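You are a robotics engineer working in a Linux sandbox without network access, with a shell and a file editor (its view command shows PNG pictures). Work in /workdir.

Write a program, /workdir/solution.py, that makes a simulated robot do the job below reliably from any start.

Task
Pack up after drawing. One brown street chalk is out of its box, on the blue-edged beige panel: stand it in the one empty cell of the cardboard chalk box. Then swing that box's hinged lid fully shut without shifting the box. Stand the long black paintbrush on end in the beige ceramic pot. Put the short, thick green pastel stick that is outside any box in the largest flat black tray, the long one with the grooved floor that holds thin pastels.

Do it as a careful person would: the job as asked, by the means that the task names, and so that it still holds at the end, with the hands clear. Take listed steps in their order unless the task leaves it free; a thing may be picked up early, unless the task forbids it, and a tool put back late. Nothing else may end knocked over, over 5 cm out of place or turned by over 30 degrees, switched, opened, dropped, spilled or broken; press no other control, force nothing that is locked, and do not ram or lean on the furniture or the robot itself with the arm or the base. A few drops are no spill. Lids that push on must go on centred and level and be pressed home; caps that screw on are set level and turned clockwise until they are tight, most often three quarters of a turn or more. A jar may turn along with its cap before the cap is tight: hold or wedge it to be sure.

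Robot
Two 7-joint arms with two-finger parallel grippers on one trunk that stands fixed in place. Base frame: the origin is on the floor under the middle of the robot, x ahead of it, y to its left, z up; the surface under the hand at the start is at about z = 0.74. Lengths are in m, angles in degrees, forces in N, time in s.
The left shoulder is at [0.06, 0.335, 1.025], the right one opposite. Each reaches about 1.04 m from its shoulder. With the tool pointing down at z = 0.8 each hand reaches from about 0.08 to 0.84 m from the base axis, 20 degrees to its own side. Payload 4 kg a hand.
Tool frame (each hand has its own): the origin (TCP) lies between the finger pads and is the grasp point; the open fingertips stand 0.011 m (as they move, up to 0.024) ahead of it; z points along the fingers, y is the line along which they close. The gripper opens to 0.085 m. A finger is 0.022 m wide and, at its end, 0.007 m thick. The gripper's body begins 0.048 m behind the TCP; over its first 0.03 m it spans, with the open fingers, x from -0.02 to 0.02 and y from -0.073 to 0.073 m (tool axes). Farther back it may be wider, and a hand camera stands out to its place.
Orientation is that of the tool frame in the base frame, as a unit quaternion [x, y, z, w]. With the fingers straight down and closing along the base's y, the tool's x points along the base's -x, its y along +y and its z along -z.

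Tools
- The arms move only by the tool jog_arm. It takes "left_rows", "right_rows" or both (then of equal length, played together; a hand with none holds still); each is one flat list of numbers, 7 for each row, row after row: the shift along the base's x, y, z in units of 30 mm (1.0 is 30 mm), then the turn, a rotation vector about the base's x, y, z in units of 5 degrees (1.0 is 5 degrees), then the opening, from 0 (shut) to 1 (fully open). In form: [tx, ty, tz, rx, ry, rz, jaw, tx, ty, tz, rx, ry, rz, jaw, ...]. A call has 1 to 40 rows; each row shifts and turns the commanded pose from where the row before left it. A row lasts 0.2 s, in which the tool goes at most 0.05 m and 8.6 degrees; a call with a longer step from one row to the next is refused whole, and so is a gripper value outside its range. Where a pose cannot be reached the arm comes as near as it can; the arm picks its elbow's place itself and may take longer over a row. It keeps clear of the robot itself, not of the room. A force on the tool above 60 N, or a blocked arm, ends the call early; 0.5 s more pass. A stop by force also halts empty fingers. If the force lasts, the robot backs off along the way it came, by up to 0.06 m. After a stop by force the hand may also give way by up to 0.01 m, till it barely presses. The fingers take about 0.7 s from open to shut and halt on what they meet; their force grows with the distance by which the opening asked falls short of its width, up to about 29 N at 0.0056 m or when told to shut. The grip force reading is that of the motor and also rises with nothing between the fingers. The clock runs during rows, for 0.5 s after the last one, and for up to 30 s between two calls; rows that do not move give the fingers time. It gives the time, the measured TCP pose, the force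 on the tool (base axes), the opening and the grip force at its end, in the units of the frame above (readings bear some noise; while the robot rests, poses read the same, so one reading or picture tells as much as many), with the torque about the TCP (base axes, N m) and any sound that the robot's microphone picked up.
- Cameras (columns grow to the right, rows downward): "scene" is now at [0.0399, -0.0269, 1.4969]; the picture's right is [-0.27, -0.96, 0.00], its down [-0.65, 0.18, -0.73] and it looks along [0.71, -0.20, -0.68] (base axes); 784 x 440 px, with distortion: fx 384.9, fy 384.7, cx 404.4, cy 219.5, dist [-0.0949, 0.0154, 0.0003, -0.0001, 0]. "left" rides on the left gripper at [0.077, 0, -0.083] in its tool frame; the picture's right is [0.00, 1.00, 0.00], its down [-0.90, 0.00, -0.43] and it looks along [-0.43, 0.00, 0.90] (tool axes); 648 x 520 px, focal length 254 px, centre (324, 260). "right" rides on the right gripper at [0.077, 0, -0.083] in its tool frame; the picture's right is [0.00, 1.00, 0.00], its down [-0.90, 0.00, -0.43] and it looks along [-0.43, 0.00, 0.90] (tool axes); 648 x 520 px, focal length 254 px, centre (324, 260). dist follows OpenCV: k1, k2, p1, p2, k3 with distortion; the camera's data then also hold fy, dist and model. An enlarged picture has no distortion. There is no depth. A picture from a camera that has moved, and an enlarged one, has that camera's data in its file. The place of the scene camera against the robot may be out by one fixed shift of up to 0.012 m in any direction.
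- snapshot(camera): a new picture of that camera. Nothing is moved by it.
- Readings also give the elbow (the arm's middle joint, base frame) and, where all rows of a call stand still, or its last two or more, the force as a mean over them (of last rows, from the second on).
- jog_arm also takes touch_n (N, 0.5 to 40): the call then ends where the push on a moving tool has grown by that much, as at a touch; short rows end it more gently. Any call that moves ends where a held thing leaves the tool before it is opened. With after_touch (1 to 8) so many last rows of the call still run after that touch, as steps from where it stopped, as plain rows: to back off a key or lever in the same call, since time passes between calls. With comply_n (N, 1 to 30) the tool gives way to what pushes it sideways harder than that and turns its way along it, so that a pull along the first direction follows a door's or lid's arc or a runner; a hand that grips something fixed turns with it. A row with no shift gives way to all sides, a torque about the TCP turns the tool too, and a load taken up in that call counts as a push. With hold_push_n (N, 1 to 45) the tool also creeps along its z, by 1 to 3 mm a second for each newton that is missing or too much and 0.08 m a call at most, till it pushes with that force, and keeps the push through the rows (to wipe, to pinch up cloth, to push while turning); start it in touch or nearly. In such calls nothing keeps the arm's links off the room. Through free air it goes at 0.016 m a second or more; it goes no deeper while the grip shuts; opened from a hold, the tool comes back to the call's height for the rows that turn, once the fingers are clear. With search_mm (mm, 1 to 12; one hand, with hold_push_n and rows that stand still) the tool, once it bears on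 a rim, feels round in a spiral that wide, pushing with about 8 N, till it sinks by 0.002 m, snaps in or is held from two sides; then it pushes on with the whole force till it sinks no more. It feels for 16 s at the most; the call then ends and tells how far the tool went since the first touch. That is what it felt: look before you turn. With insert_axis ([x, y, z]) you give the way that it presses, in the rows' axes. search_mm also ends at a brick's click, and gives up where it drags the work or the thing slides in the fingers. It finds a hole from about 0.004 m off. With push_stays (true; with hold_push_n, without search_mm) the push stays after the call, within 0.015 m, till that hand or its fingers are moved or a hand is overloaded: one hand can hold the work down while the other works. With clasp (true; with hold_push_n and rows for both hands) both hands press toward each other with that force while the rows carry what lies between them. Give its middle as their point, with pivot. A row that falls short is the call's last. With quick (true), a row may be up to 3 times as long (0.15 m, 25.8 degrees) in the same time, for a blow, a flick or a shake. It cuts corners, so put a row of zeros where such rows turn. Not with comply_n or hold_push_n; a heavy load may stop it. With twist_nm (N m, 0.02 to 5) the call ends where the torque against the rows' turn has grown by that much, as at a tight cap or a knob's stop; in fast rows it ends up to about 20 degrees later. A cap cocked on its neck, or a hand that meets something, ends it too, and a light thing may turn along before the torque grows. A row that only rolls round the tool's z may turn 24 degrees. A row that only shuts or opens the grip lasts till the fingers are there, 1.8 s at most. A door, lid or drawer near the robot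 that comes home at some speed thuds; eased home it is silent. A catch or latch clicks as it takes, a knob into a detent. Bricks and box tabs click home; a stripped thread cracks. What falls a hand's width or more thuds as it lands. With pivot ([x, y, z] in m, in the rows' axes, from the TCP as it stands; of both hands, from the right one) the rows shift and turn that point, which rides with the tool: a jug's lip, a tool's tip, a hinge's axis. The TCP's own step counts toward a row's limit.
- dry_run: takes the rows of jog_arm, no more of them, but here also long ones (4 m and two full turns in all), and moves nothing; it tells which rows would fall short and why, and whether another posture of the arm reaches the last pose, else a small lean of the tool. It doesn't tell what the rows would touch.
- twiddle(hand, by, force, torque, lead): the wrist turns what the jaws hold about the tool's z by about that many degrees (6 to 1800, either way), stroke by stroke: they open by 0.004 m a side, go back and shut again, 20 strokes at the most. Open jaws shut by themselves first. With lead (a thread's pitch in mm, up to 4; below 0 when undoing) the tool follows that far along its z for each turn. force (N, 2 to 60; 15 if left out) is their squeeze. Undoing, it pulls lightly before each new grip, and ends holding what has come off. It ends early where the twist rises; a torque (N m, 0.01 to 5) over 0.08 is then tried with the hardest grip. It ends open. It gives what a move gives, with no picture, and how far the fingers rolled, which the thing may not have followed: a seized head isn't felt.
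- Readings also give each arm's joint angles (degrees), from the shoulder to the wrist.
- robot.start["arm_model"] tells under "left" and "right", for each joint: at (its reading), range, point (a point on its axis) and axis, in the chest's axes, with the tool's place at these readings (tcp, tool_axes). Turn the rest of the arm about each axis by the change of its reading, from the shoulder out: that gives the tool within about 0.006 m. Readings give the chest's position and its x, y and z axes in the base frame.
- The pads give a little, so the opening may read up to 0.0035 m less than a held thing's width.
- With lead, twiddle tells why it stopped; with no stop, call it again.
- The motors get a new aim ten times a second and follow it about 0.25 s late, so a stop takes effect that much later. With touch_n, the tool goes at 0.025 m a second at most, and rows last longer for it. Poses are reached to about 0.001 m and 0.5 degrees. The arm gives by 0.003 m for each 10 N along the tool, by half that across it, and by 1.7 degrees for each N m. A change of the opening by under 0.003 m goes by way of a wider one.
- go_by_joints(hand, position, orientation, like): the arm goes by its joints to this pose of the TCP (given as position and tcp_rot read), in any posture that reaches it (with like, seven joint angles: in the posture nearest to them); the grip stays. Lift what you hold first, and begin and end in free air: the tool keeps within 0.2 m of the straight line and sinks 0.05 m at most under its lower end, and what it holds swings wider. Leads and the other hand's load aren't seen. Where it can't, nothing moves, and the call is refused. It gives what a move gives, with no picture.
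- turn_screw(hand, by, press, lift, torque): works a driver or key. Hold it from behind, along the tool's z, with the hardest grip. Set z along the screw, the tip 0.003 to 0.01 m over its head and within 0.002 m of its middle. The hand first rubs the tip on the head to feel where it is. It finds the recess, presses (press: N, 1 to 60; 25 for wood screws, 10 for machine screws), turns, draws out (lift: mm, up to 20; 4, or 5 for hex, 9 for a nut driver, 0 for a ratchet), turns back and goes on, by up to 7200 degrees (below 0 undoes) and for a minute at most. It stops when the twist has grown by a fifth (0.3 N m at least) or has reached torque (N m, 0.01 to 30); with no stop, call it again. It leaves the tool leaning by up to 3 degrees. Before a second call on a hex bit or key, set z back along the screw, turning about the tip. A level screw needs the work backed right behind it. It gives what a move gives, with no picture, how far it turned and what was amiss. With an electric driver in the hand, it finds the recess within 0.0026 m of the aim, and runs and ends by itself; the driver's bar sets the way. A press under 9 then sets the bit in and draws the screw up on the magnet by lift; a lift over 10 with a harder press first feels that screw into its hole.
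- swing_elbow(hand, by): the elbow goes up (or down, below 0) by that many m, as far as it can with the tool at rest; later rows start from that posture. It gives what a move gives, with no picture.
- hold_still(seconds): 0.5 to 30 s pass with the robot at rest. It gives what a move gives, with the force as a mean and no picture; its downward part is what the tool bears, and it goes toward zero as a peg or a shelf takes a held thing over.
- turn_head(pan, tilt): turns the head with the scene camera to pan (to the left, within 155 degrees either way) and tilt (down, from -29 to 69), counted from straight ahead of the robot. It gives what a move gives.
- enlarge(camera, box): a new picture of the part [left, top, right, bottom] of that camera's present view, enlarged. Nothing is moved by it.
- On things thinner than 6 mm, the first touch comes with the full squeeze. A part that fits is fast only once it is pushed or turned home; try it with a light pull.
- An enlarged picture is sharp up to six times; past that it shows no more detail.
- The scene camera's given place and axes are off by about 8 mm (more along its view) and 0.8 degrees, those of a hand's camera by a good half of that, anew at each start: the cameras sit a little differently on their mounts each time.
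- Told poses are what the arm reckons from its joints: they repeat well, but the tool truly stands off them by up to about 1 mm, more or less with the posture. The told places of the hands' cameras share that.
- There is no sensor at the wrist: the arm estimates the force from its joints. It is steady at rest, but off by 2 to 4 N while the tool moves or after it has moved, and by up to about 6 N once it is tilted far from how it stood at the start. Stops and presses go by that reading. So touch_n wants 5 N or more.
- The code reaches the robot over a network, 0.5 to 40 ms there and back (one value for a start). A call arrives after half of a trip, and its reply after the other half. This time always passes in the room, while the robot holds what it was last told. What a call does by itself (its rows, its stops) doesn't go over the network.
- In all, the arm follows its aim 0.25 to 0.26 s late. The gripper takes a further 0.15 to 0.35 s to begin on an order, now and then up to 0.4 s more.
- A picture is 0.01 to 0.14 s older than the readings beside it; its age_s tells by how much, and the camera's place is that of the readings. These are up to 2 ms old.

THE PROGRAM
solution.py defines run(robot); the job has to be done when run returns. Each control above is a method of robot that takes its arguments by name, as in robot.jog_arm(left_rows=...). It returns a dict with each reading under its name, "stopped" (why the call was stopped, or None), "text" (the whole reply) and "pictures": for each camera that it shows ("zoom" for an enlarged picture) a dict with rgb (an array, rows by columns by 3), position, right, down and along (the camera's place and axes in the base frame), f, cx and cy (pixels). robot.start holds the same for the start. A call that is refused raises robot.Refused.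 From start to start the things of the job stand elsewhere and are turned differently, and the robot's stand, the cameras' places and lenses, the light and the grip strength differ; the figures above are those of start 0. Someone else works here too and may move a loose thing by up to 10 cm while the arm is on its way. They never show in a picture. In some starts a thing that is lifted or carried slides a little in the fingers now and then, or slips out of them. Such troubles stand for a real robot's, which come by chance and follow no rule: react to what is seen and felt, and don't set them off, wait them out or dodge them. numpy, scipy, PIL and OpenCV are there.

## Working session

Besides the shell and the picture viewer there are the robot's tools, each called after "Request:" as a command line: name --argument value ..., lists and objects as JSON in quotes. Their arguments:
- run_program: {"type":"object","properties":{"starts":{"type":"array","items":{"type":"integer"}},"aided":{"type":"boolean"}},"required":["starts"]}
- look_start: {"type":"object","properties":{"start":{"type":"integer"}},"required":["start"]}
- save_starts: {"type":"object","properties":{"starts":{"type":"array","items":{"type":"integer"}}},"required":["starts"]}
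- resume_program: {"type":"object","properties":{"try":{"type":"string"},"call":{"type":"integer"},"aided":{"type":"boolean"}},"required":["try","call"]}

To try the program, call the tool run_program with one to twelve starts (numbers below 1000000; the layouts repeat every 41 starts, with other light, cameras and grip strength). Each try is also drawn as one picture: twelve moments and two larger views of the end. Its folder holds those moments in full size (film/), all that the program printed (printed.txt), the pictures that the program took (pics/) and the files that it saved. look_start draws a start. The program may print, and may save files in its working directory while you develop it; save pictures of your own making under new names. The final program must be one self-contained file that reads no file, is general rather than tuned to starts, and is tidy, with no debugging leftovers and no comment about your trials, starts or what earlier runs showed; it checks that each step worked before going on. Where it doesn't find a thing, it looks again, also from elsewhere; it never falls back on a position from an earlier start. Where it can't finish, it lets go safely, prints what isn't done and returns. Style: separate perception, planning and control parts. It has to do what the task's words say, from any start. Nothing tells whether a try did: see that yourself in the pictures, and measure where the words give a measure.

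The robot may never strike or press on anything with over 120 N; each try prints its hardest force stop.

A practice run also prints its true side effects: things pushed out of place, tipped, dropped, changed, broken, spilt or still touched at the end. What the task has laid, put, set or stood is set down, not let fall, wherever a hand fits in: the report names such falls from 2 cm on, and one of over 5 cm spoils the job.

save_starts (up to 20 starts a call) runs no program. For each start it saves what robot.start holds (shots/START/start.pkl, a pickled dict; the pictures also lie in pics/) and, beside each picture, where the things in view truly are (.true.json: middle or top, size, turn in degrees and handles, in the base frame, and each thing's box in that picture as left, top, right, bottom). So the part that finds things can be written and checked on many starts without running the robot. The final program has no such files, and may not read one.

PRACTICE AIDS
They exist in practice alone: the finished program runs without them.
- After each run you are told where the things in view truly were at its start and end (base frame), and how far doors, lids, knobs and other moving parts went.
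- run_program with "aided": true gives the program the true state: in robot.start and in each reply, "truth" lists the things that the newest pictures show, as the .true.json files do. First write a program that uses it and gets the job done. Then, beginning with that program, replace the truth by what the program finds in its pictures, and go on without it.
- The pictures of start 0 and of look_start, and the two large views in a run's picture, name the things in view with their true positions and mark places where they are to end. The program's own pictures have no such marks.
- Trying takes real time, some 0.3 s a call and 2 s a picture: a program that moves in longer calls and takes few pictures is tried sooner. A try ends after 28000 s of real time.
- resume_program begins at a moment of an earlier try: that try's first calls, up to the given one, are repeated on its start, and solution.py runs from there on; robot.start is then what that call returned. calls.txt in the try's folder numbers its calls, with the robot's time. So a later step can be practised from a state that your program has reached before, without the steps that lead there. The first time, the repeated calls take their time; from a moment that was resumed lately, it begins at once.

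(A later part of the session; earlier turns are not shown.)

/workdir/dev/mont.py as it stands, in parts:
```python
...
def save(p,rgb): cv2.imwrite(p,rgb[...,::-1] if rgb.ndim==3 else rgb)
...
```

Request:
run_program --starts '[30,31,32,33,34,35]' --aided false

```text
start 30: the program ran to its end; ended at 320 s after 160 calls; force stops 0; side effects: none; picture: runs/030_start30/film.png
truly, at the start (base frame, m): street chalk middle [0.969, 0.212, 0.761], turned -135.0 degrees; empty cell of the chalk box top [0.641, 0.178, 0.743], turned -135.0 degrees; chalk box lid middle [0.7, 0.078, 0.875], turned to 101.0 degrees (shut 0.0, open 112.0); bristle brush middle [0.679, -0.099, 0.746], turned -132.0 degrees; pencil pot middle [0.937, -0.26, 0.788], turned 155.0 degrees; soft half stick middle [0.489, 0.088, 0.747], turned 8.0 degrees; street chalk middle [0.6, 0.136, 0.778], turned -149.0 degrees; street chalk middle [0.579, 0.116, 0.778], turned -149.0 degrees; street chalk middle [0.621, 0.157, 0.778], turned -149.0 degrees; street chalk middle [0.662, 0.199, 0.778], turned -149.0 degrees; street chalk middle [0.62, 0.116, 0.778], turned -149.0 degrees; street chalk middle [0.599, 0.096, 0.778], turned -149.0 degrees; street chalk middle [0.641, 0.137, 0.778], turned -149.0 degrees; street chalk middle [0.661, 0.158, 0.778], turned -149.0 degrees; street chalk middle [0.682, 0.179, 0.778], turned -149.0 degrees; street chalk middle [0.64, 0.097, 0.779], turned -149.0 degrees
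truly, at the end (base frame, m): street chalk middle [0.642, 0.179, 0.778], turned -88.0 degrees; chalk box lid middle [0.649, 0.129, 0.816], turned to -0.0 degrees (shut 0.0, open 112.0); bristle brush middle [0.966, -0.256, 0.853], turned 3.0 degrees; pencil pot middle [0.937, -0.26, 0.788], turned 155.0 degrees; soft half stick middle [0.822, -0.426, 0.759], turned 0.0 degrees; slotted pastel tray top [0.938, -0.541, 0.752], turned -135.0 degrees
truly, parts that move: chalk box lid turns from 0 (shut) to 112 (open) degrees: 101 at the start, -0 to 101.1 on the way, -0 at the end; fixative spray trigger turns from 0 (shut) to 20 (open) degrees: -0 at the start, -0 to -0 on the way, -0 at the end

start 31: the program ran to its end; ended at 427 s after 209 calls; force stops 0; side effects: none; picture: runs/030_start31/film.png
truly, at the start (base frame, m): street chalk middle [0.969, 0.212, 0.761], turned -135.0 degrees; empty cell of the chalk box top [0.641, 0.178, 0.743], turned -135.0 degrees; chalk box lid middle [0.7, 0.078, 0.875], turned to 101.0 degrees (shut 0.0, open 112.0); bristle brush middle [0.679, -0.099, 0.746], turned -132.0 degrees; pencil pot middle [0.961, -0.245, 0.788], turned -120.0 degrees; soft half stick middle [0.513, 0.106, 0.747], turned -95.0 degrees; slotted pastel tray top [0.938, -0.541, 0.752], turned -135.0 degrees; street chalk middle [0.579, 0.116, 0.778], turned -149.0 degrees; street chalk middle [0.6, 0.137, 0.778], turned -149.0 degrees; street chalk middle [0.599, 0.096, 0.778], turned -149.0 degrees; street chalk middle [0.621, 0.157, 0.778], turned -149.0 degrees; street chalk middle [0.62, 0.117, 0.778], turned -149.0 degrees; street chalk middle [0.641, 0.137, 0.778], turned -149.0 degrees; street chalk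 middle [0.619, 0.076, 0.778], turned -149.0 degrees; street chalk middle [0.64, 0.097, 0.779], turned -149.0 degrees; street chalk middle [0.662, 0.199, 0.778], turned -149.0 degrees
truly, at the end (base frame, m): street chalk middle [0.64, 0.178, 0.778], turned -71.0 degrees; chalk box lid middle [0.649, 0.129, 0.816], turned to -0.0 degrees (shut 0.0, open 112.0); bristle brush middle [0.99, -0.241, 0.853], turned 7.0 degrees; pencil pot middle [0.961, -0.245, 0.788], turned -120.0 degrees; soft half stick middle [0.823, -0.425, 0.759], turned -90.0 degrees; slotted pastel tray top [0.938, -0.541, 0.752], turned -135.0 degrees
truly, parts that move: chalk box lid turns from 0 (shut) to 112 (open) degrees: 101 at the start, -0 to 101 on the way, -0 at the end; fixative spray trigger turns from 0 (shut) to 20 (open) degrees: -0 at the start, -0 to -0 on the way, -0 at the end
stand the brush in the pot: the brush is no longer where it was seen

start 32: the program ran to its end; ended at 409 s after 204 calls; force stops 0; side effects: none; picture: runs/030_start32/film.png
truly, at the start (base frame, m): street chalk middle [0.969, 0.212, 0.761], turned -135.0 degrees; empty cell of the chalk box top [0.641, 0.178, 0.743], turned -135.0 degrees; chalk box lid middle [0.7, 0.078, 0.875], turned to 101.0 degrees (shut 0.0, open 112.0); bristle brush middle [0.679, -0.099, 0.746], turned -132.0 degrees; pencil pot middle [0.978, -0.191, 0.788], turned -129.0 degrees; soft half stick middle [0.438, 0.015, 0.747], turned -13.0 degrees; slotted pastel tray top [0.938, -0.541, 0.752], turned -135.0 degrees; electric pencil sharpener middle [0.601, -0.297, 0.801], turned -135.0 degrees; street chalk middle [0.579, 0.116, 0.778], turned -149.0 degrees; street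 chalk middle [0.6, 0.137, 0.778], turned -149.0 degrees; street chalk middle [0.599, 0.096, 0.778], turned -149.0 degrees; street chalk middle [0.621, 0.157, 0.778], turned -149.0 degrees; street chalk middle [0.62, 0.117, 0.778], turned -149.0 degrees; street chalk middle [0.641, 0.137, 0.778], turned -149.0 degrees; street chalk middle [0.619, 0.076, 0.778], turned -149.0 degrees; street chalk middle [0.64, 0.097, 0.779], turned -149.0 degrees
truly, at the end (base frame, m): street chalk middle [0.64, 0.178, 0.778], turned -85.0 degrees; chalk box lid middle [0.649, 0.129, 0.816], turned to -0.0 degrees (shut 0.0, open 112.0); bristle brush middle [1.008, -0.187, 0.853], turned -3.0 degrees; pencil pot middle [0.978, -0.191, 0.788], turned -129.0 degrees; soft half stick middle [0.827, -0.432, 0.759], turned -149.0 degrees; slotted pastel tray top [0.938, -0.541, 0.752], turned -135.0 degrees
truly, parts that move: chalk box lid turns from 0 (shut) to 112 (open) degrees: 101 at the start, -0 to 101 on the way, -0 at the end; fixative spray trigger turns from 0 (shut) to 20 (open) degrees: -0 at the start, -0 to -0 on the way, -0 at the end
stand the brush in the pot: the brush is no longer where it was seen

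start 33: the program ran to its end; ended at 313 s after 161 calls; force stops 0; side effects: none; picture: runs/030_start33/film.png
truly, at the start (base frame, m): street chalk middle [0.969, 0.212, 0.761], turned -135.0 degrees; chalk box lid middle [0.7, 0.078, 0.875], turned to 101.0 degrees (shut 0.0, open 112.0); bristle brush middle [0.505, -0.122, 0.746], turned -1.0 degrees; pencil pot middle [0.988, -0.281, 0.788], turned 12.0 degrees; soft half stick middle [0.395, -0.004, 0.747], turned -93.0 degrees; slotted pastel tray top [0.938, -0.541, 0.752], turned -135.0 degrees; street chalk middle [0.579, 0.116, 0.778], turned -149.0 degrees; street chalk middle [0.6, 0.137, 0.778], turned -149.0 degrees; street chalk middle [0.599, 0.096, 0.778], turned -149.0 degrees; street chalk middle [0.621, 0.157, 0.778], turned -149.0 degrees; street chalk middle [0.62, 0.117, 0.778], turned -149.0 degrees; street chalk middle [0.619, 0.076, 0.778], turned -149.0 degrees; street chalk middle [0.641, 0.137, 0.778], turned -149.0 degrees; street chalk middle [0.64, 0.097, 0.779], turned -149.0 degrees; street chalk middle [0.639, 0.056, 0.778], turned -149.0 degrees; electric pencil sharpener middle [0.601, -0.297, 0.801], turned -135.0 degrees
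truly, at the end (base frame, m): street chalk middle [0.641, 0.179, 0.778], turned -68.0 degrees; chalk box lid middle [0.649, 0.129, 0.816], turned to -0.0 degrees (shut 0.0, open 112.0); bristle brush middle [1.017, -0.278, 0.853], turned 2.0 degrees; pencil pot middle [0.988, -0.281, 0.788], turned 12.0 degrees; soft half stick middle [0.821, -0.427, 0.759], turned -150.0 degrees; slotted pastel tray top [0.938, -0.541, 0.752], turned -135.0 degrees
truly, parts that move: chalk box lid turns from 0 (shut) to 112 (open) degrees: 101 at the start, -0 to 101.1 on the way, -0 at the end; fixative spray trigger turns from 0 (shut) to 20 (open) degrees: -0 at the start, -0 to -0 on the way, -0 at the end

start 34: the program ran to its end; ended at 318 s after 167 calls; force stops 0; side effects: none; picture: runs/030_start34/film.png
truly, at the start (base frame, m): street chalk middle [0.969, 0.212, 0.761], turned -135.0 degrees; empty cell of the chalk box top [0.641, 0.178, 0.743], turned -135.0 degrees; chalk box lid middle [0.7, 0.078, 0.875], turned to 101.0 degrees (shut 0.0, open 112.0); bristle brush middle [0.607, -0.157, 0.746], turned 49.0 degrees; pencil pot middle [0.938, -0.097, 0.788], turned -135.0 degrees; soft half stick middle [0.506, -0.132, 0.747], turned -158.0 degrees; slotted pastel tray top [0.938, -0.541, 0.752], turned -135.0 degrees; electric pencil sharpener middle [0.601, -0.297, 0.801], turned -135.0 degrees; shavings tray middle [0.592, -0.288, 0.765], turned -135.0 degrees
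truly, at the end (base frame, m): street chalk middle [0.64, 0.177, 0.778], turned -79.0 degrees; chalk box lid middle [0.649, 0.129, 0.816], turned to -0.0 degrees (shut 0.0, open 112.0); bristle brush middle [0.964, -0.083, 0.853], turned 28.0 degrees; pencil pot middle [0.938, -0.096, 0.788], turned -135.0 degrees; soft half stick middle [0.827, -0.43, 0.759], turned -148.0 degrees; slotted pastel tray top [0.938, -0.541, 0.752], turned -135.0 degrees
truly, parts that move: chalk box lid turns from 0 (shut) to 112 (open) degrees: 101 at the start, -0 to 101 on the way, -0 at the end; fixative spray trigger turns from 0 (shut) to 20 (open) degrees: -0 at the start, -0 to -0 on the way, -0 at the end

start 35: the program ran to its end; ended at 342 s after 158 calls; force stops 0; side effects: none; picture: runs/030_start35/film.png
truly, at the start (base frame, m): street chalk middle [0.969, 0.212, 0.761], turned -135.0 degrees; empty cell of the chalk box top [0.641, 0.178, 0.743], turned -135.0 degrees; chalk box lid middle [0.7, 0.078, 0.875], turned to 101.0 degrees (shut 0.0, open 112.0); bristle brush middle [0.679, -0.099, 0.746], turned -132.0 degrees; pencil pot middle [0.977, -0.175, 0.788], turned 28.0 degrees; soft half stick middle [0.495, 0.18, 0.747], turned 13.0 degrees; slotted pastel tray top [0.938, -0.541, 0.752], turned -135.0 degrees; electric pencil sharpener middle [0.601, -0.297, 0.801], turned -135.0 degrees; street chalk middle [0.579, 0.116, 0.778], turned -149.0 degrees; street chalk middle [0.6, 0.136, 0.778], turned -149.0 degrees; street chalk middle [0.621, 0.157, 0.778], turned -149.0 degrees; street chalk middle [0.599, 0.096, 0.778], turned -149.0 degrees; street chalk middle [0.62, 0.116, 0.778], turned -149.0 degrees; shavings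 tray middle [0.592, -0.288, 0.765], turned -135.0 degrees; street chalk middle [0.641, 0.137, 0.778], turned -149.0 degrees; street chalk middle [0.619, 0.076, 0.778], turned -149.0 degrees
truly, at the end (base frame, m): street chalk middle [0.642, 0.18, 0.778], turned -68.0 degrees; chalk box lid middle [0.649, 0.129, 0.816], turned to -0.0 degrees (shut 0.0, open 112.0); bristle brush middle [1.006, -0.171, 0.853], turned 10.0 degrees; pencil pot middle [0.977, -0.175, 0.788], turned 28.0 degrees; soft half stick middle [0.825, -0.428, 0.759], turned 76.0 degrees; slotted pastel tray top [0.938, -0.541, 0.752], turned -136.0 degrees
truly, parts that move: chalk box lid turns from 0 (shut) to 112 (open) degrees: 101 at the start, -0 to 101.1 on the way, -0 at the end; fixative spray trigger turns from 0 (shut) to 20 (open) degrees: -0 at the start, -0 to -0 on the way, -0 at the end
```

```bash
cd /workdir; md5sum solution.py; grep -c "spy\|pickle" solution.py; ls runs | tail -8; ls runs/030_start31 runs/030_start31/film; for d in runs/030_start*; do echo "== $d"; cat $d/printed.txt; done
```

```text
d1924af51f0eaabedc461ce98d166905  solution.py
0
029_start56
029_start62
030_start30
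030_start31
030_start32
030_start33
030_start34
030_start35
runs/030_start31:
calls.txt
film
film.png
pics
printed.txt
solution.py

runs/030_start31/film:
00_0s.png
01_18s.png
02_45s.png
03_79s.png
04_106s.png
05_155s.png
06_202s.png
07_241s.png
08_264s.png
09_334s.png
10_414s.png
11_427s.png
== runs/030_start30
== runs/030_start31
stand the brush in the pot: the brush is no longer where it was seen
== runs/030_start32
stand the brush in the pot: the brush is no longer where it was seen
== runs/030_start33
== runs/030_start34
== runs/030_start35
```

View /workdir/runs/030_start31/film.png

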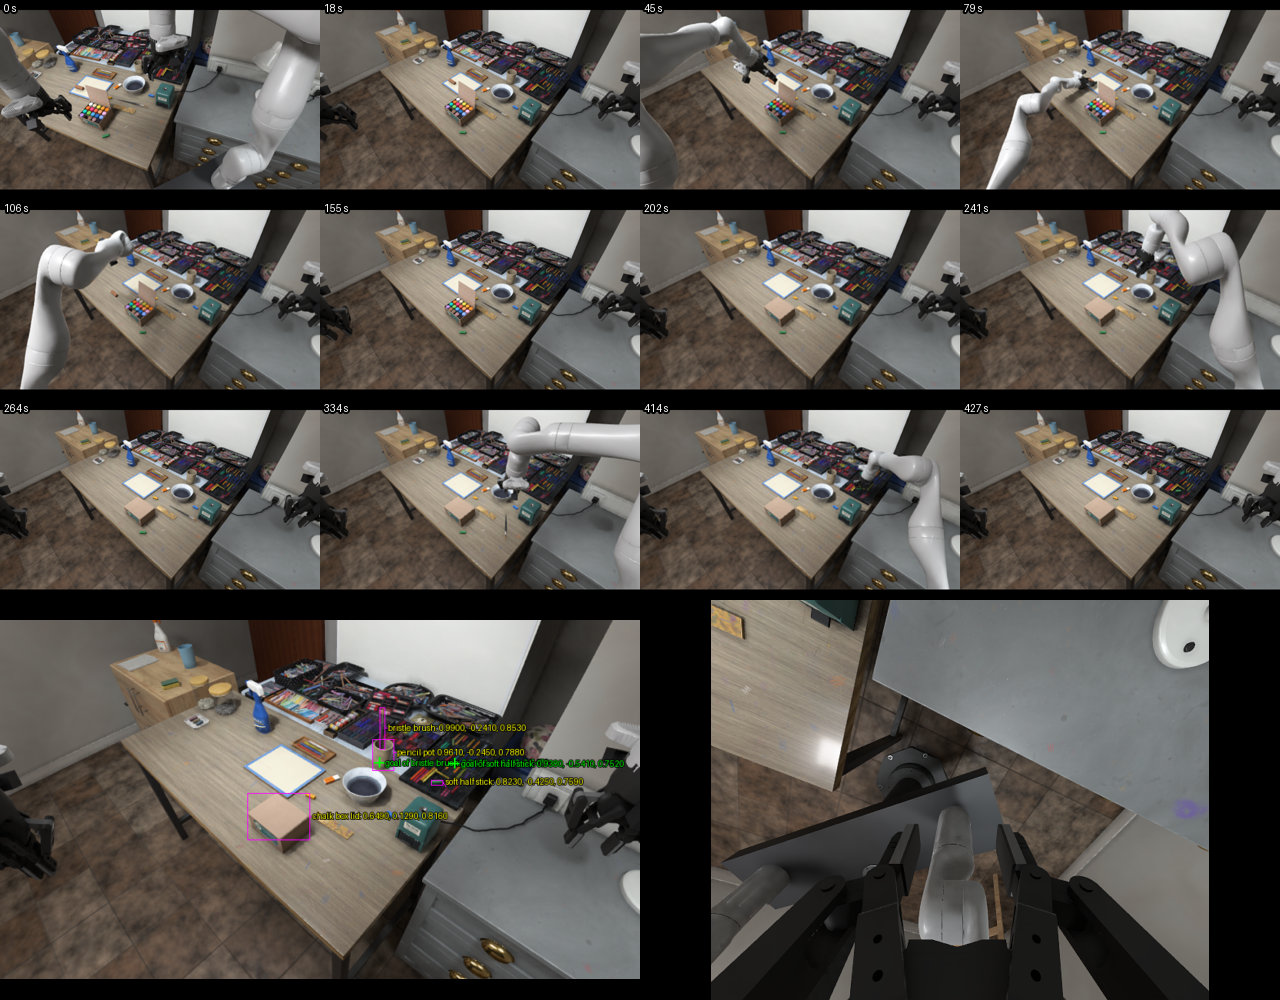

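```bash
cd /workdir/runs; ls 030_start31/pics | tr '\n' ' '; echo; ls 030_start32/pics | tr '\n' ' '; echo; sed -n 95,135p 030_start31/calls.txt | cut -c1-150
```

```text
000_left.json 000_left.png 000_right.json 000_right.png 000_scene.json 000_scene.png 006_scene.json 006_scene.png 007_scene.json 007_scene.png 008_scene.json 008_scene.png 009_zoom.json 009_zoom.png 010_scene.json 010_scene.png 011_zoom.json 011_zoom.png 016_left.json 016_left.png 023_zoom.json 023_zoom.png 024_zoom.json 024_zoom.png 031_left.json 031_left.png 037_left.json 037_left.png 041_left.json 041_left.png 044_left.json 044_left.png 056_left.json 056_left.png 064_left.json 064_left.png 067_left.json 067_left.png 071_left.json 071_left.png 077_zoom.json 077_zoom.png 078_zoom.json 078_zoom.png 081_zoom.json 081_zoom.png 082_zoom.json 082_zoom.png 096_scene.json 096_scene.png 097_zoom.json 097_zoom.png 111_scene.json 111_scene.png 112_zoom.json 112_zoom.png 113_scene.json 113_scene.png 114_zoom.json 114_zoom.png 115_scene.json 115_scene.png 116_zoom.json 116_zoom.png 117_zoom.json 117_zoom.png 122_right.json 122_right.png 127_zoom.json 127_zoom.png 128_zoom.json 128_zoom.png 136_right.json 136_right.png 139_right.json 139_right.png 143_scene.json 143_scene.png 144_zoom.json 144_zoom.png 145_scene.json 145_scene.png 146_zoom.json 146_zoom.png 147_scene.json 147_scene.png 148_zoom.json 148_zoom.png 149_zoom.json 149_zoom.png 154_zoom.json 154_zoom.png 155_zoom.json 155_zoom.png 162_right.json 162_right.png 165_right.json 165_right.png 169_right.json 169_right.png 179_right.json 179_right.png 186_right.json 186_right.png 189_right.json 189_right.png 192_right.json 192_right.png 199_zoom.json 199_zoom.png 200_zoom.json 200_zoom.png 211_scene.json 211_scene.png 212_zoom.json 212_zoom.png 213_scene.json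 213_scene.png 214_zoom.json 214_zoom.png 215_scene.json 215_scene.png 216_zoom.json 216_zoom.png 217_zoom.json 217_zoom.png 218_zoom.json 218_zoom.png 219_zoom.json 219_zoom.png 220_zoom.json 220_zoom.png 225_right.json 225_right.png 228_right.json 228_right.png 231_right.json 231_right.png 242_scene.json 242_scene.png 243_zoom.json 243_zoom.png 
000_left.json 000_left.png 000_right.json 000_right.png 000_scene.json 000_scene.png 006_scene.json 006_scene.png 007_scene.json 007_scene.png 008_scene.json 008_scene.png 009_zoom.json 009_zoom.png 010_scene.json 010_scene.png 011_zoom.json 011_zoom.png 016_left.json 016_left.png 023_zoom.json 023_zoom.png 024_zoom.json 024_zoom.png 031_left.json 031_left.png 035_left.json 035_left.png 038_left.json 038_left.png 050_left.json 050_left.png 058_left.json 058_left.png 062_left.json 062_left.png 065_left.json 065_left.png 072_zoom.json 072_zoom.png 073_zoom.json 073_zoom.png 076_zoom.json 076_zoom.png 077_zoom.json 077_zoom.png 095_scene.json 095_scene.png 096_zoom.json 096_zoom.png 109_scene.json 109_scene.png 110_zoom.json 110_zoom.png 111_scene.json 111_scene.png 112_zoom.json 112_zoom.png 113_scene.json 113_scene.png 114_zoom.json 114_zoom.png 115_zoom.json 115_zoom.png 120_right.json 120_right.png 125_zoom.json 125_zoom.png 126_zoom.json 126_zoom.png 134_right.json 134_right.png 137_right.json 137_right.png 141_scene.json 141_scene.png 142_zoom.json 142_zoom.png 143_scene.json 143_scene.png 144_zoom.json 144_zoom.png 145_scene.json 145_scene.png 146_zoom.json 146_zoom.png 147_zoom.json 147_zoom.png 153_zoom.json 153_zoom.png 154_zoom.json 154_zoom.png 160_right.json 160_right.png 164_right.json 164_right.png 167_right.json 167_right.png 177_right.json 177_right.png 184_right.json 184_right.png 187_right.json 187_right.png 191_right.json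 191_right.png 196_zoom.json 196_zoom.png 197_zoom.json 197_zoom.png 206_scene.json 206_scene.png 207_zoom.json 207_zoom.png 208_scene.json 208_scene.png 209_zoom.json 209_zoom.png 210_scene.json 210_scene.png 211_zoom.json 211_zoom.png 212_zoom.json 212_zoom.png 213_zoom.json 213_zoom.png 214_zoom.json 214_zoom.png 215_zoom.json 215_zoom.png 220_right.json 220_right.png 223_right.json 223_right.png 227_right.json 227_right.png 238_scene.json 238_scene.png 239_zoom.json 239_zoom.png 
95 214.6 s go_by_joints
96 216.6 s jog_arm
97 217.6 s hold_still
98 217.6 s snapshot
99 220.6 s jog_arm
100 223.4 s go_by_joints
101 225.5 s jog_arm
102 226.5 s hold_still
103 226.6 s enlarge
104 226.6 s enlarge
105 228.6 s jog_arm
106 230.5 s jog_arm
107 241.2 s go_by_joints
108 243.0 s jog_arm
109 244.0 s hold_still
110 244.1 s snapshot
111 246.1 s jog_arm
112 247.1 s hold_still
113 247.1 s snapshot
114 253.1 s jog_arm
115 263.1 s go_by_joints
116 263.1 s snapshot
117 263.8 s enlarge
118 263.9 s snapshot
119 264.1 s enlarge
120 264.2 s snapshot
121 266.8 s enlarge
122 267.5 s enlarge
123 271.0 s jog_arm
124 275.0 s go_by_joints
125 276.4 s jog_arm
126 277.4 s hold_still
127 277.4 s enlarge
128 277.5 s enlarge
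129 281.0 s jog_arm
130 282.9 s jog_arm
131 286.4 s go_by_joints
132 288.2 s jog_arm
133 289.2 s hold_still
134 289.2 s snapshot
135 292.2 s jog_arm
```

```bash
cd /workdir/runs; python3 - <<'E'
from PIL import Image
def m(files,out,cols,w):
    ims=[Image.open(f).convert('RGB') for f in files]
    h=int(w*0.72)
    M=Image.new('RGB',(cols*w,h*((len(ims)+cols-1)//cols)))
    for i,im in enumerate(ims):
        im.thumbnail((w,h)); M.paste(im,((i%cols)*w,(i//cols)*h))
    M.save(out)
a='030_start31/pics/';b='030_start32/pics/'
m([a+'117_zoom.png',a+'136_right.png',a+'139_right.png',a+'149_zoom.png',b+'115_zoom.png',b+'134_right.png',b+'137_right.png',b+'147_zoom.png',a+'212_zoom.png',a+'243_zoom.png',b+'207_zoom.png',b+'239_zoom.png'],'/tmp/m.png',4,480)
E
```

```text
(no output)
```

View /tmp/m.png

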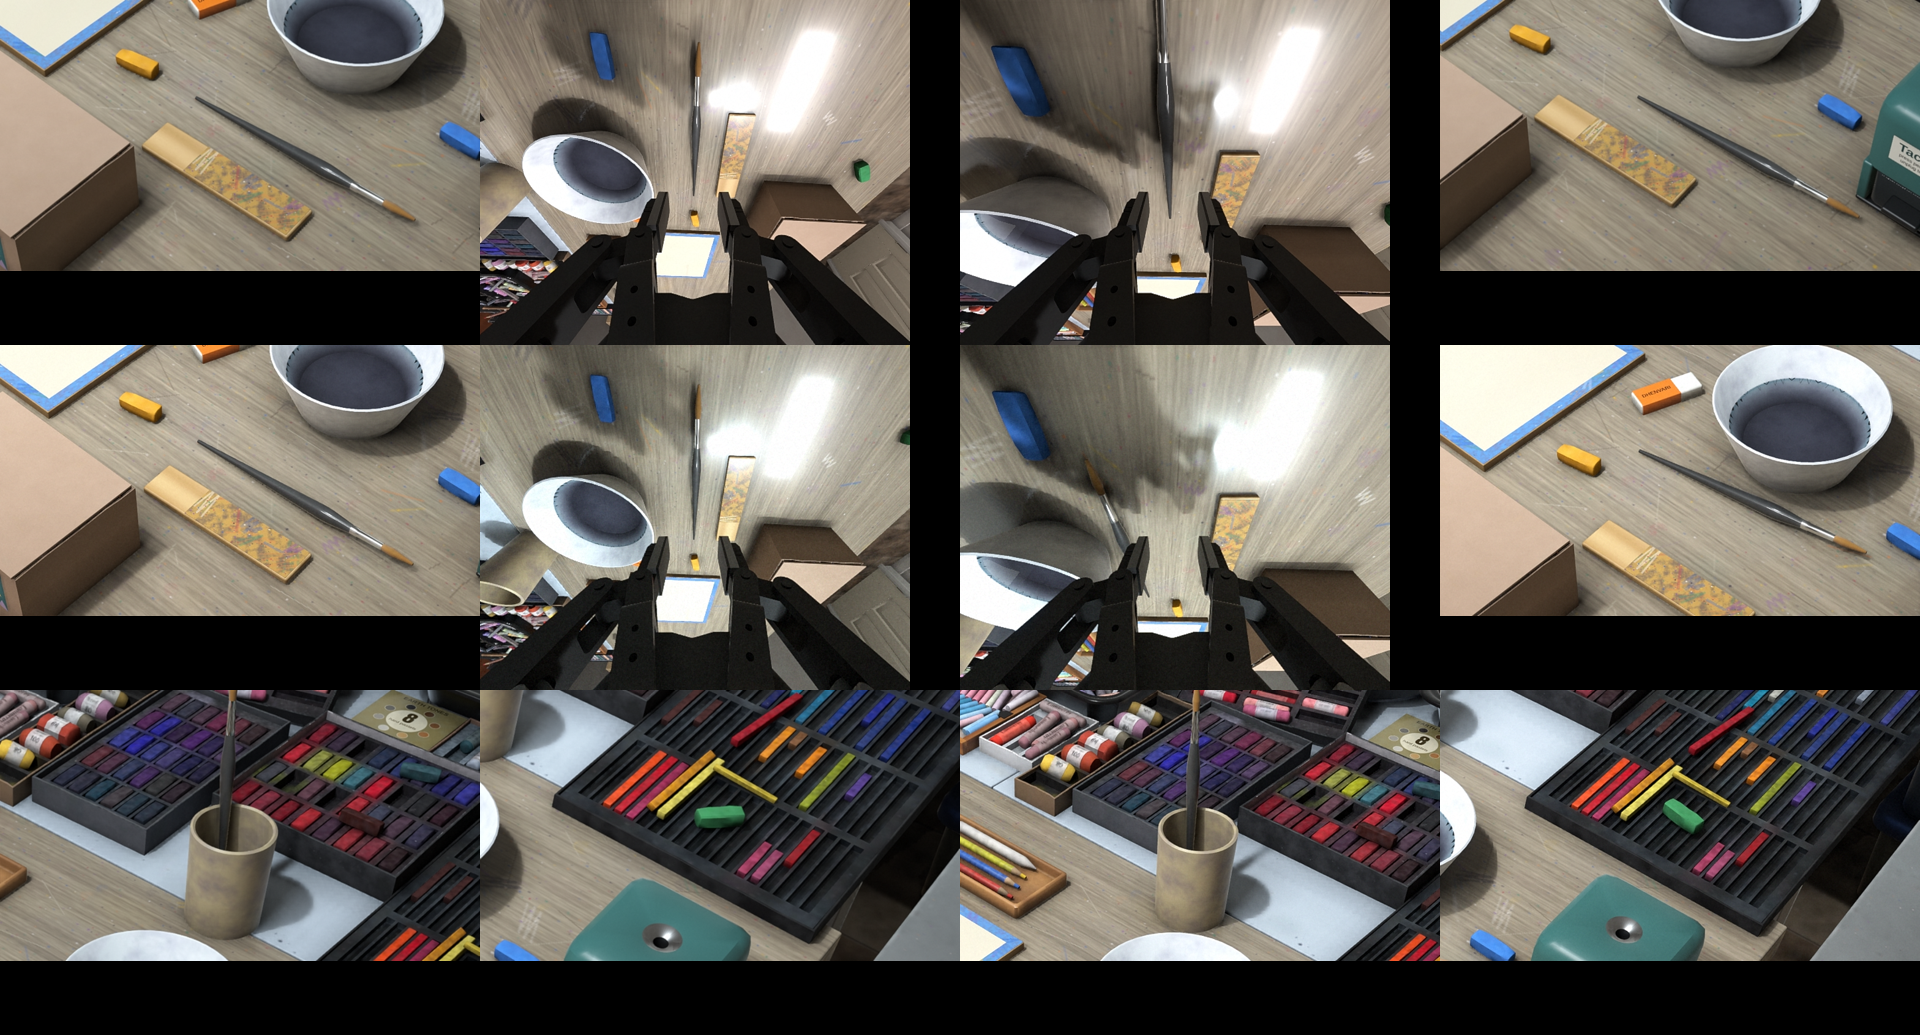

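Request:
run_program --starts '[36,37,38,39,40]' --aided false

```text
start 36: the program ran to its end; ended at 316 s after 156 calls; force stops 0; side effects: none; picture: runs/031_start36/film.png
truly, at the start (base frame, m): street chalk middle [0.969, 0.212, 0.761], turned -135.0 degrees; chalk box lid middle [0.7, 0.078, 0.875], turned to 101.0 degrees (shut 0.0, open 112.0); bristle brush middle [0.679, -0.099, 0.746], turned -132.0 degrees; pencil pot middle [0.962, -0.104, 0.788], turned 126.0 degrees; soft half stick middle [0.571, 0.19, 0.747], turned 7.0 degrees; slotted pastel tray top [0.938, -0.541, 0.752], turned -135.0 degrees; electric pencil sharpener middle [0.601, -0.297, 0.801], turned -135.0 degrees; shavings tray middle [0.592, -0.288, 0.765], turned -135.0 degrees; street chalk middle [0.579, 0.116, 0.778], turned -149.0 degrees; street chalk middle [0.6, 0.137, 0.778], turned -149.0 degrees; street chalk middle [0.599, 0.096, 0.778], turned -149.0 degrees; soft half stick middle [0.686, -0.233, 0.747], turned -135.0 degrees; street chalk middle [0.621, 0.157, 0.778], turned -149.0 degrees; street chalk middle [0.62, 0.117, 0.778], turned -149.0 degrees; street chalk middle [0.619, 0.076, 0.778], turned -149.0 degrees; street chalk middle [0.641, 0.137, 0.778], turned -149.0 degrees
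truly, at the end (base frame, m): street chalk middle [0.641, 0.178, 0.778], turned -80.0 degrees; chalk box lid middle [0.649, 0.129, 0.816], turned to -0.0 degrees (shut 0.0, open 112.0); bristle brush middle [0.991, -0.097, 0.853], turned 13.0 degrees; pencil pot middle [0.963, -0.104, 0.788], turned 125.0 degrees; soft half stick middle [0.826, -0.429, 0.759], turned -14.0 degrees; slotted pastel tray top [0.938, -0.541, 0.752], turned -135.0 degrees
truly, parts that move: chalk box lid turns from 0 (shut) to 112 (open) degrees: 101 at the start, -0 to 101.1 on the way, -0 at the end; fixative spray trigger turns from 0 (shut) to 20 (open) degrees: -0 at the start, -0 to -0 on the way, -0 at the end

start 37: the program ran to its end; ended at 1474 s after 775 calls; force stops 0; side effects: none; picture: runs/031_start37/film.png
truly, at the start (base frame, m): street chalk middle [0.969, 0.212, 0.761], turned -135.0 degrees; empty cell of the chalk box top [0.641, 0.178, 0.743], turned -135.0 degrees; chalk box lid middle [0.7, 0.078, 0.875], turned to 101.0 degrees (shut 0.0, open 112.0); bristle brush middle [0.679, -0.099, 0.746], turned -132.0 degrees; pencil pot middle [0.998, -0.129, 0.788], turned 56.0 degrees; soft half stick middle [0.455, 0.085, 0.747], turned -76.0 degrees; slotted pastel tray top [0.938, -0.541, 0.752], turned -135.0 degrees; electric pencil sharpener middle [0.601, -0.297, 0.801], turned -135.0 degrees; street chalk middle [0.579, 0.116, 0.778], turned -149.0 degrees; street chalk middle [0.6, 0.137, 0.778], turned -149.0 degrees; shavings tray middle [0.592, -0.288, 0.765], turned -135.0 degrees; street chalk middle [0.621, 0.157, 0.778], turned -149.0 degrees; street chalk middle [0.599, 0.096, 0.778], turned -149.0 degrees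; street chalk middle [0.62, 0.117, 0.778], turned -149.0 degrees; street chalk middle [0.641, 0.137, 0.778], turned -149.0 degrees; street chalk middle [0.619, 0.076, 0.778], turned -149.0 degrees
truly, at the end (base frame, m): street chalk middle [0.64, 0.178, 0.778], turned -98.0 degrees; chalk box lid middle [0.649, 0.129, 0.816], turned to -0.0 degrees (shut 0.0, open 112.0); bristle brush middle [0.735, -0.128, 0.745], turned -126.0 degrees; pencil pot middle [0.998, -0.129, 0.788], turned 56.0 degrees; soft half stick middle [0.823, -0.427, 0.759], turned -149.0 degrees; slotted pastel tray top [0.938, -0.541, 0.752], turned -135.0 degrees
truly, parts that move: chalk box lid turns from 0 (shut) to 112 (open) degrees: 101 at the start, -0 to 101.1 on the way, -0 at the end; fixative spray trigger turns from 0 (shut) to 20 (open) degrees: -0 at the start, -0 to -0 on the way, -0 at the end
stand the brush in the pot: the brush is no longer where it was seen
stand the brush in the pot: the brush doesn't stay where it can be taken
stand the brush in the pot: the brush doesn't stay where it can be taken
stand the brush in the pot: the brush doesn't stay where it can be taken
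stand the brush in the pot: the brush doesn't stay where it can be taken
Not done: stand the brush in the pot

start 38: the program ran to its end; ended at 319 s after 160 calls; force stops 0; side effects: none; picture: runs/031_start38/film.png
truly, at the start (base frame, m): street chalk middle [0.969, 0.212, 0.761], turned -135.0 degrees; empty cell of the chalk box top [0.641, 0.178, 0.743], turned -135.0 degrees; chalk box lid middle [0.7, 0.078, 0.875], turned to 101.0 degrees (shut 0.0, open 112.0); bristle brush middle [0.679, -0.099, 0.746], turned -132.0 degrees; pencil pot middle [0.989, -0.124, 0.788], turned -130.0 degrees; soft half stick middle [0.508, -0.101, 0.747], turned 28.0 degrees; slotted pastel tray top [0.938, -0.541, 0.752], turned -135.0 degrees; electric pencil sharpener middle [0.601, -0.297, 0.801], turned -135.0 degrees; street chalk middle [0.579, 0.116, 0.778], turned -149.0 degrees; street chalk middle [0.6, 0.137, 0.778], turned -149.0 degrees; street chalk middle [0.599, 0.096, 0.778], turned -149.0 degrees; shavings tray middle [0.592, -0.288, 0.765], turned -135.0 degrees; street chalk middle [0.621, 0.157, 0.778], turned -149.0 degrees; street chalk middle [0.62, 0.117, 0.778], turned -149.0 degrees; street chalk middle [0.619, 0.076, 0.778], turned -149.0 degrees; street chalk middle [0.641, 0.137, 0.778], turned -149.0 degrees
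truly, at the end (base frame, m): street chalk middle [0.641, 0.177, 0.778], turned -85.0 degrees; chalk box lid middle [0.649, 0.129, 0.816], turned to -0.0 degrees (shut 0.0, open 112.0); bristle brush middle [1.017, -0.118, 0.853], turned 12.0 degrees; pencil pot middle [0.989, -0.124, 0.788], turned -130.0 degrees; soft half stick middle [0.82, -0.429, 0.759], turned 30.0 degrees; slotted pastel tray top [0.938, -0.541, 0.752], turned -135.0 degrees
truly, parts that move: chalk box lid turns from 0 (shut) to 112 (open) degrees: 101 at the start, -0 to 101 on the way, -0 at the end; fixative spray trigger turns from 0 (shut) to 20 (open) degrees: -0 at the start, -0 to -0 on the way, -0 at the end

start 39: the program ran to its end; ended at 332 s after 164 calls; force stops 0; side effects: none; picture: runs/031_start39/film.png
truly, at the start (base frame, m): street chalk middle [0.969, 0.212, 0.761], turned -135.0 degrees; empty cell of the chalk box top [0.641, 0.178, 0.743], turned -135.0 degrees; chalk box lid middle [0.7, 0.078, 0.875], turned to 101.0 degrees (shut 0.0, open 112.0); bristle brush middle [0.659, -0.12, 0.746], turned -142.0 degrees; pencil pot middle [0.989, -0.248, 0.788], turned 4.0 degrees; soft half stick middle [0.581, 0.029, 0.747], turned 138.0 degrees; slotted pastel tray top [0.938, -0.541, 0.752], turned -135.0 degrees; street chalk middle [0.579, 0.116, 0.778], turned -149.0 degrees; street chalk middle [0.6, 0.136, 0.778], turned -149.0 degrees; street chalk middle [0.621, 0.157, 0.778], turned -149.0 degrees; electric pencil sharpener middle [0.601, -0.297, 0.801], turned -135.0 degrees; street chalk middle [0.599, 0.096, 0.778], turned -149.0 degrees; street chalk middle [0.62, 0.116, 0.778], turned -149.0 degrees; street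 chalk middle [0.641, 0.137, 0.778], turned -149.0 degrees; street chalk middle [0.619, 0.076, 0.778], turned -149.0 degrees; street chalk middle [0.64, 0.097, 0.779], turned -149.0 degrees
truly, at the end (base frame, m): street chalk middle [0.642, 0.177, 0.778], turned -82.0 degrees; chalk box lid middle [0.649, 0.129, 0.816], turned to -0.0 degrees (shut 0.0, open 112.0); bristle brush middle [1.017, -0.247, 0.839], turned 4.0 degrees; pencil pot middle [0.989, -0.248, 0.788], turned 4.0 degrees; soft half stick middle [0.821, -0.427, 0.759], turned 105.0 degrees; slotted pastel tray top [0.938, -0.541, 0.752], turned -135.0 degrees
truly, parts that move: chalk box lid turns from 0 (shut) to 112 (open) degrees: 101 at the start, -0 to 101 on the way, -0 at the end; fixative spray trigger turns from 0 (shut) to 20 (open) degrees: -0 at the start, -0 to -0 on the way, -0 at the end

start 40: the program ran to its end; ended at 619 s after 380 calls; force stops 0; side effects: none; picture: runs/031_start40/film.png
truly, at the start (base frame, m): street chalk middle [0.969, 0.212, 0.761], turned -135.0 degrees; empty cell of the chalk box top [0.641, 0.178, 0.743], turned -135.0 degrees; chalk box lid middle [0.7, 0.078, 0.875], turned to 101.0 degrees (shut 0.0, open 112.0); bristle brush middle [0.679, -0.099, 0.746], turned -132.0 degrees; pencil pot middle [0.974, -0.128, 0.788], turned 149.0 degrees; soft half stick middle [0.494, -0.121, 0.747], turned 148.0 degrees; slotted pastel tray top [0.938, -0.541, 0.752], turned -135.0 degrees; electric pencil sharpener middle [0.601, -0.297, 0.801], turned -135.0 degrees; shavings tray middle [0.592, -0.288, 0.765], turned -135.0 degrees; sanding paddle middle [0.659, -0.037, 0.743], turned -132.0 degrees;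 street chalk middle [0.639, 0.056, 0.778], turned -149.0 degrees; soft half stick middle [0.686, -0.233, 0.747], turned -135.0 degrees; street chalk middle [0.619, 0.076, 0.778], turned -149.0 degrees; street chalk middle [0.599, 0.096, 0.778], turned -149.0 degrees; street chalk middle [0.579, 0.116, 0.778], turned -149.0 degrees; street chalk middle [0.66, 0.077, 0.778], turned -149.0 degrees
truly, at the end (base frame, m): street chalk middle [0.642, 0.18, 0.778], turned -69.0 degrees; chalk box lid middle [0.649, 0.129, 0.816], turned to -0.0 degrees (shut 0.0, open 112.0); bristle brush middle [0.679, -0.099, 0.746], turned -132.0 degrees; pencil pot middle [0.974, -0.128, 0.788], turned 149.0 degrees; soft half stick middle [0.494, -0.121, 0.747], turned 148.0 degrees; slotted pastel tray top [0.938, -0.541, 0.752], turned -135.0 degrees
truly, parts that move: chalk box lid turns from 0 (shut) to 112 (open) degrees: 101 at the start, -0 to 101.1 on the way, -0 at the end; fixative spray trigger turns from 0 (shut) to 20 (open) degrees: -0 at the start, -0 to -0 on the way, -0 at the end
stand the brush in the pot: the right hand's camera doesn't show the fingertips clearly
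stand the brush in the pot: the right hand's camera doesn't show the fingertips clearly
stand the brush in the pot: the right hand's camera doesn't show the fingertips clearly
stand the brush in the pot: the right hand's camera doesn't show the fingertips clearly
stand the brush in the pot: the right hand's camera doesn't show the fingertips clearly
Not done: stand the brush in the pot
put the green stick in the tray: the right hand's camera doesn't show the fingertips clearly
put the green stick in the tray: the right hand's camera doesn't show the fingertips clearly
put the green stick in the tray: the right hand's camera doesn't show the fingertips clearly
put the green stick in the tray: the right hand's camera doesn't show the fingertips clearly
put the green stick in the tray: the right hand's camera doesn't show the fingertips clearly
Not done: put the green stick in the tray
```

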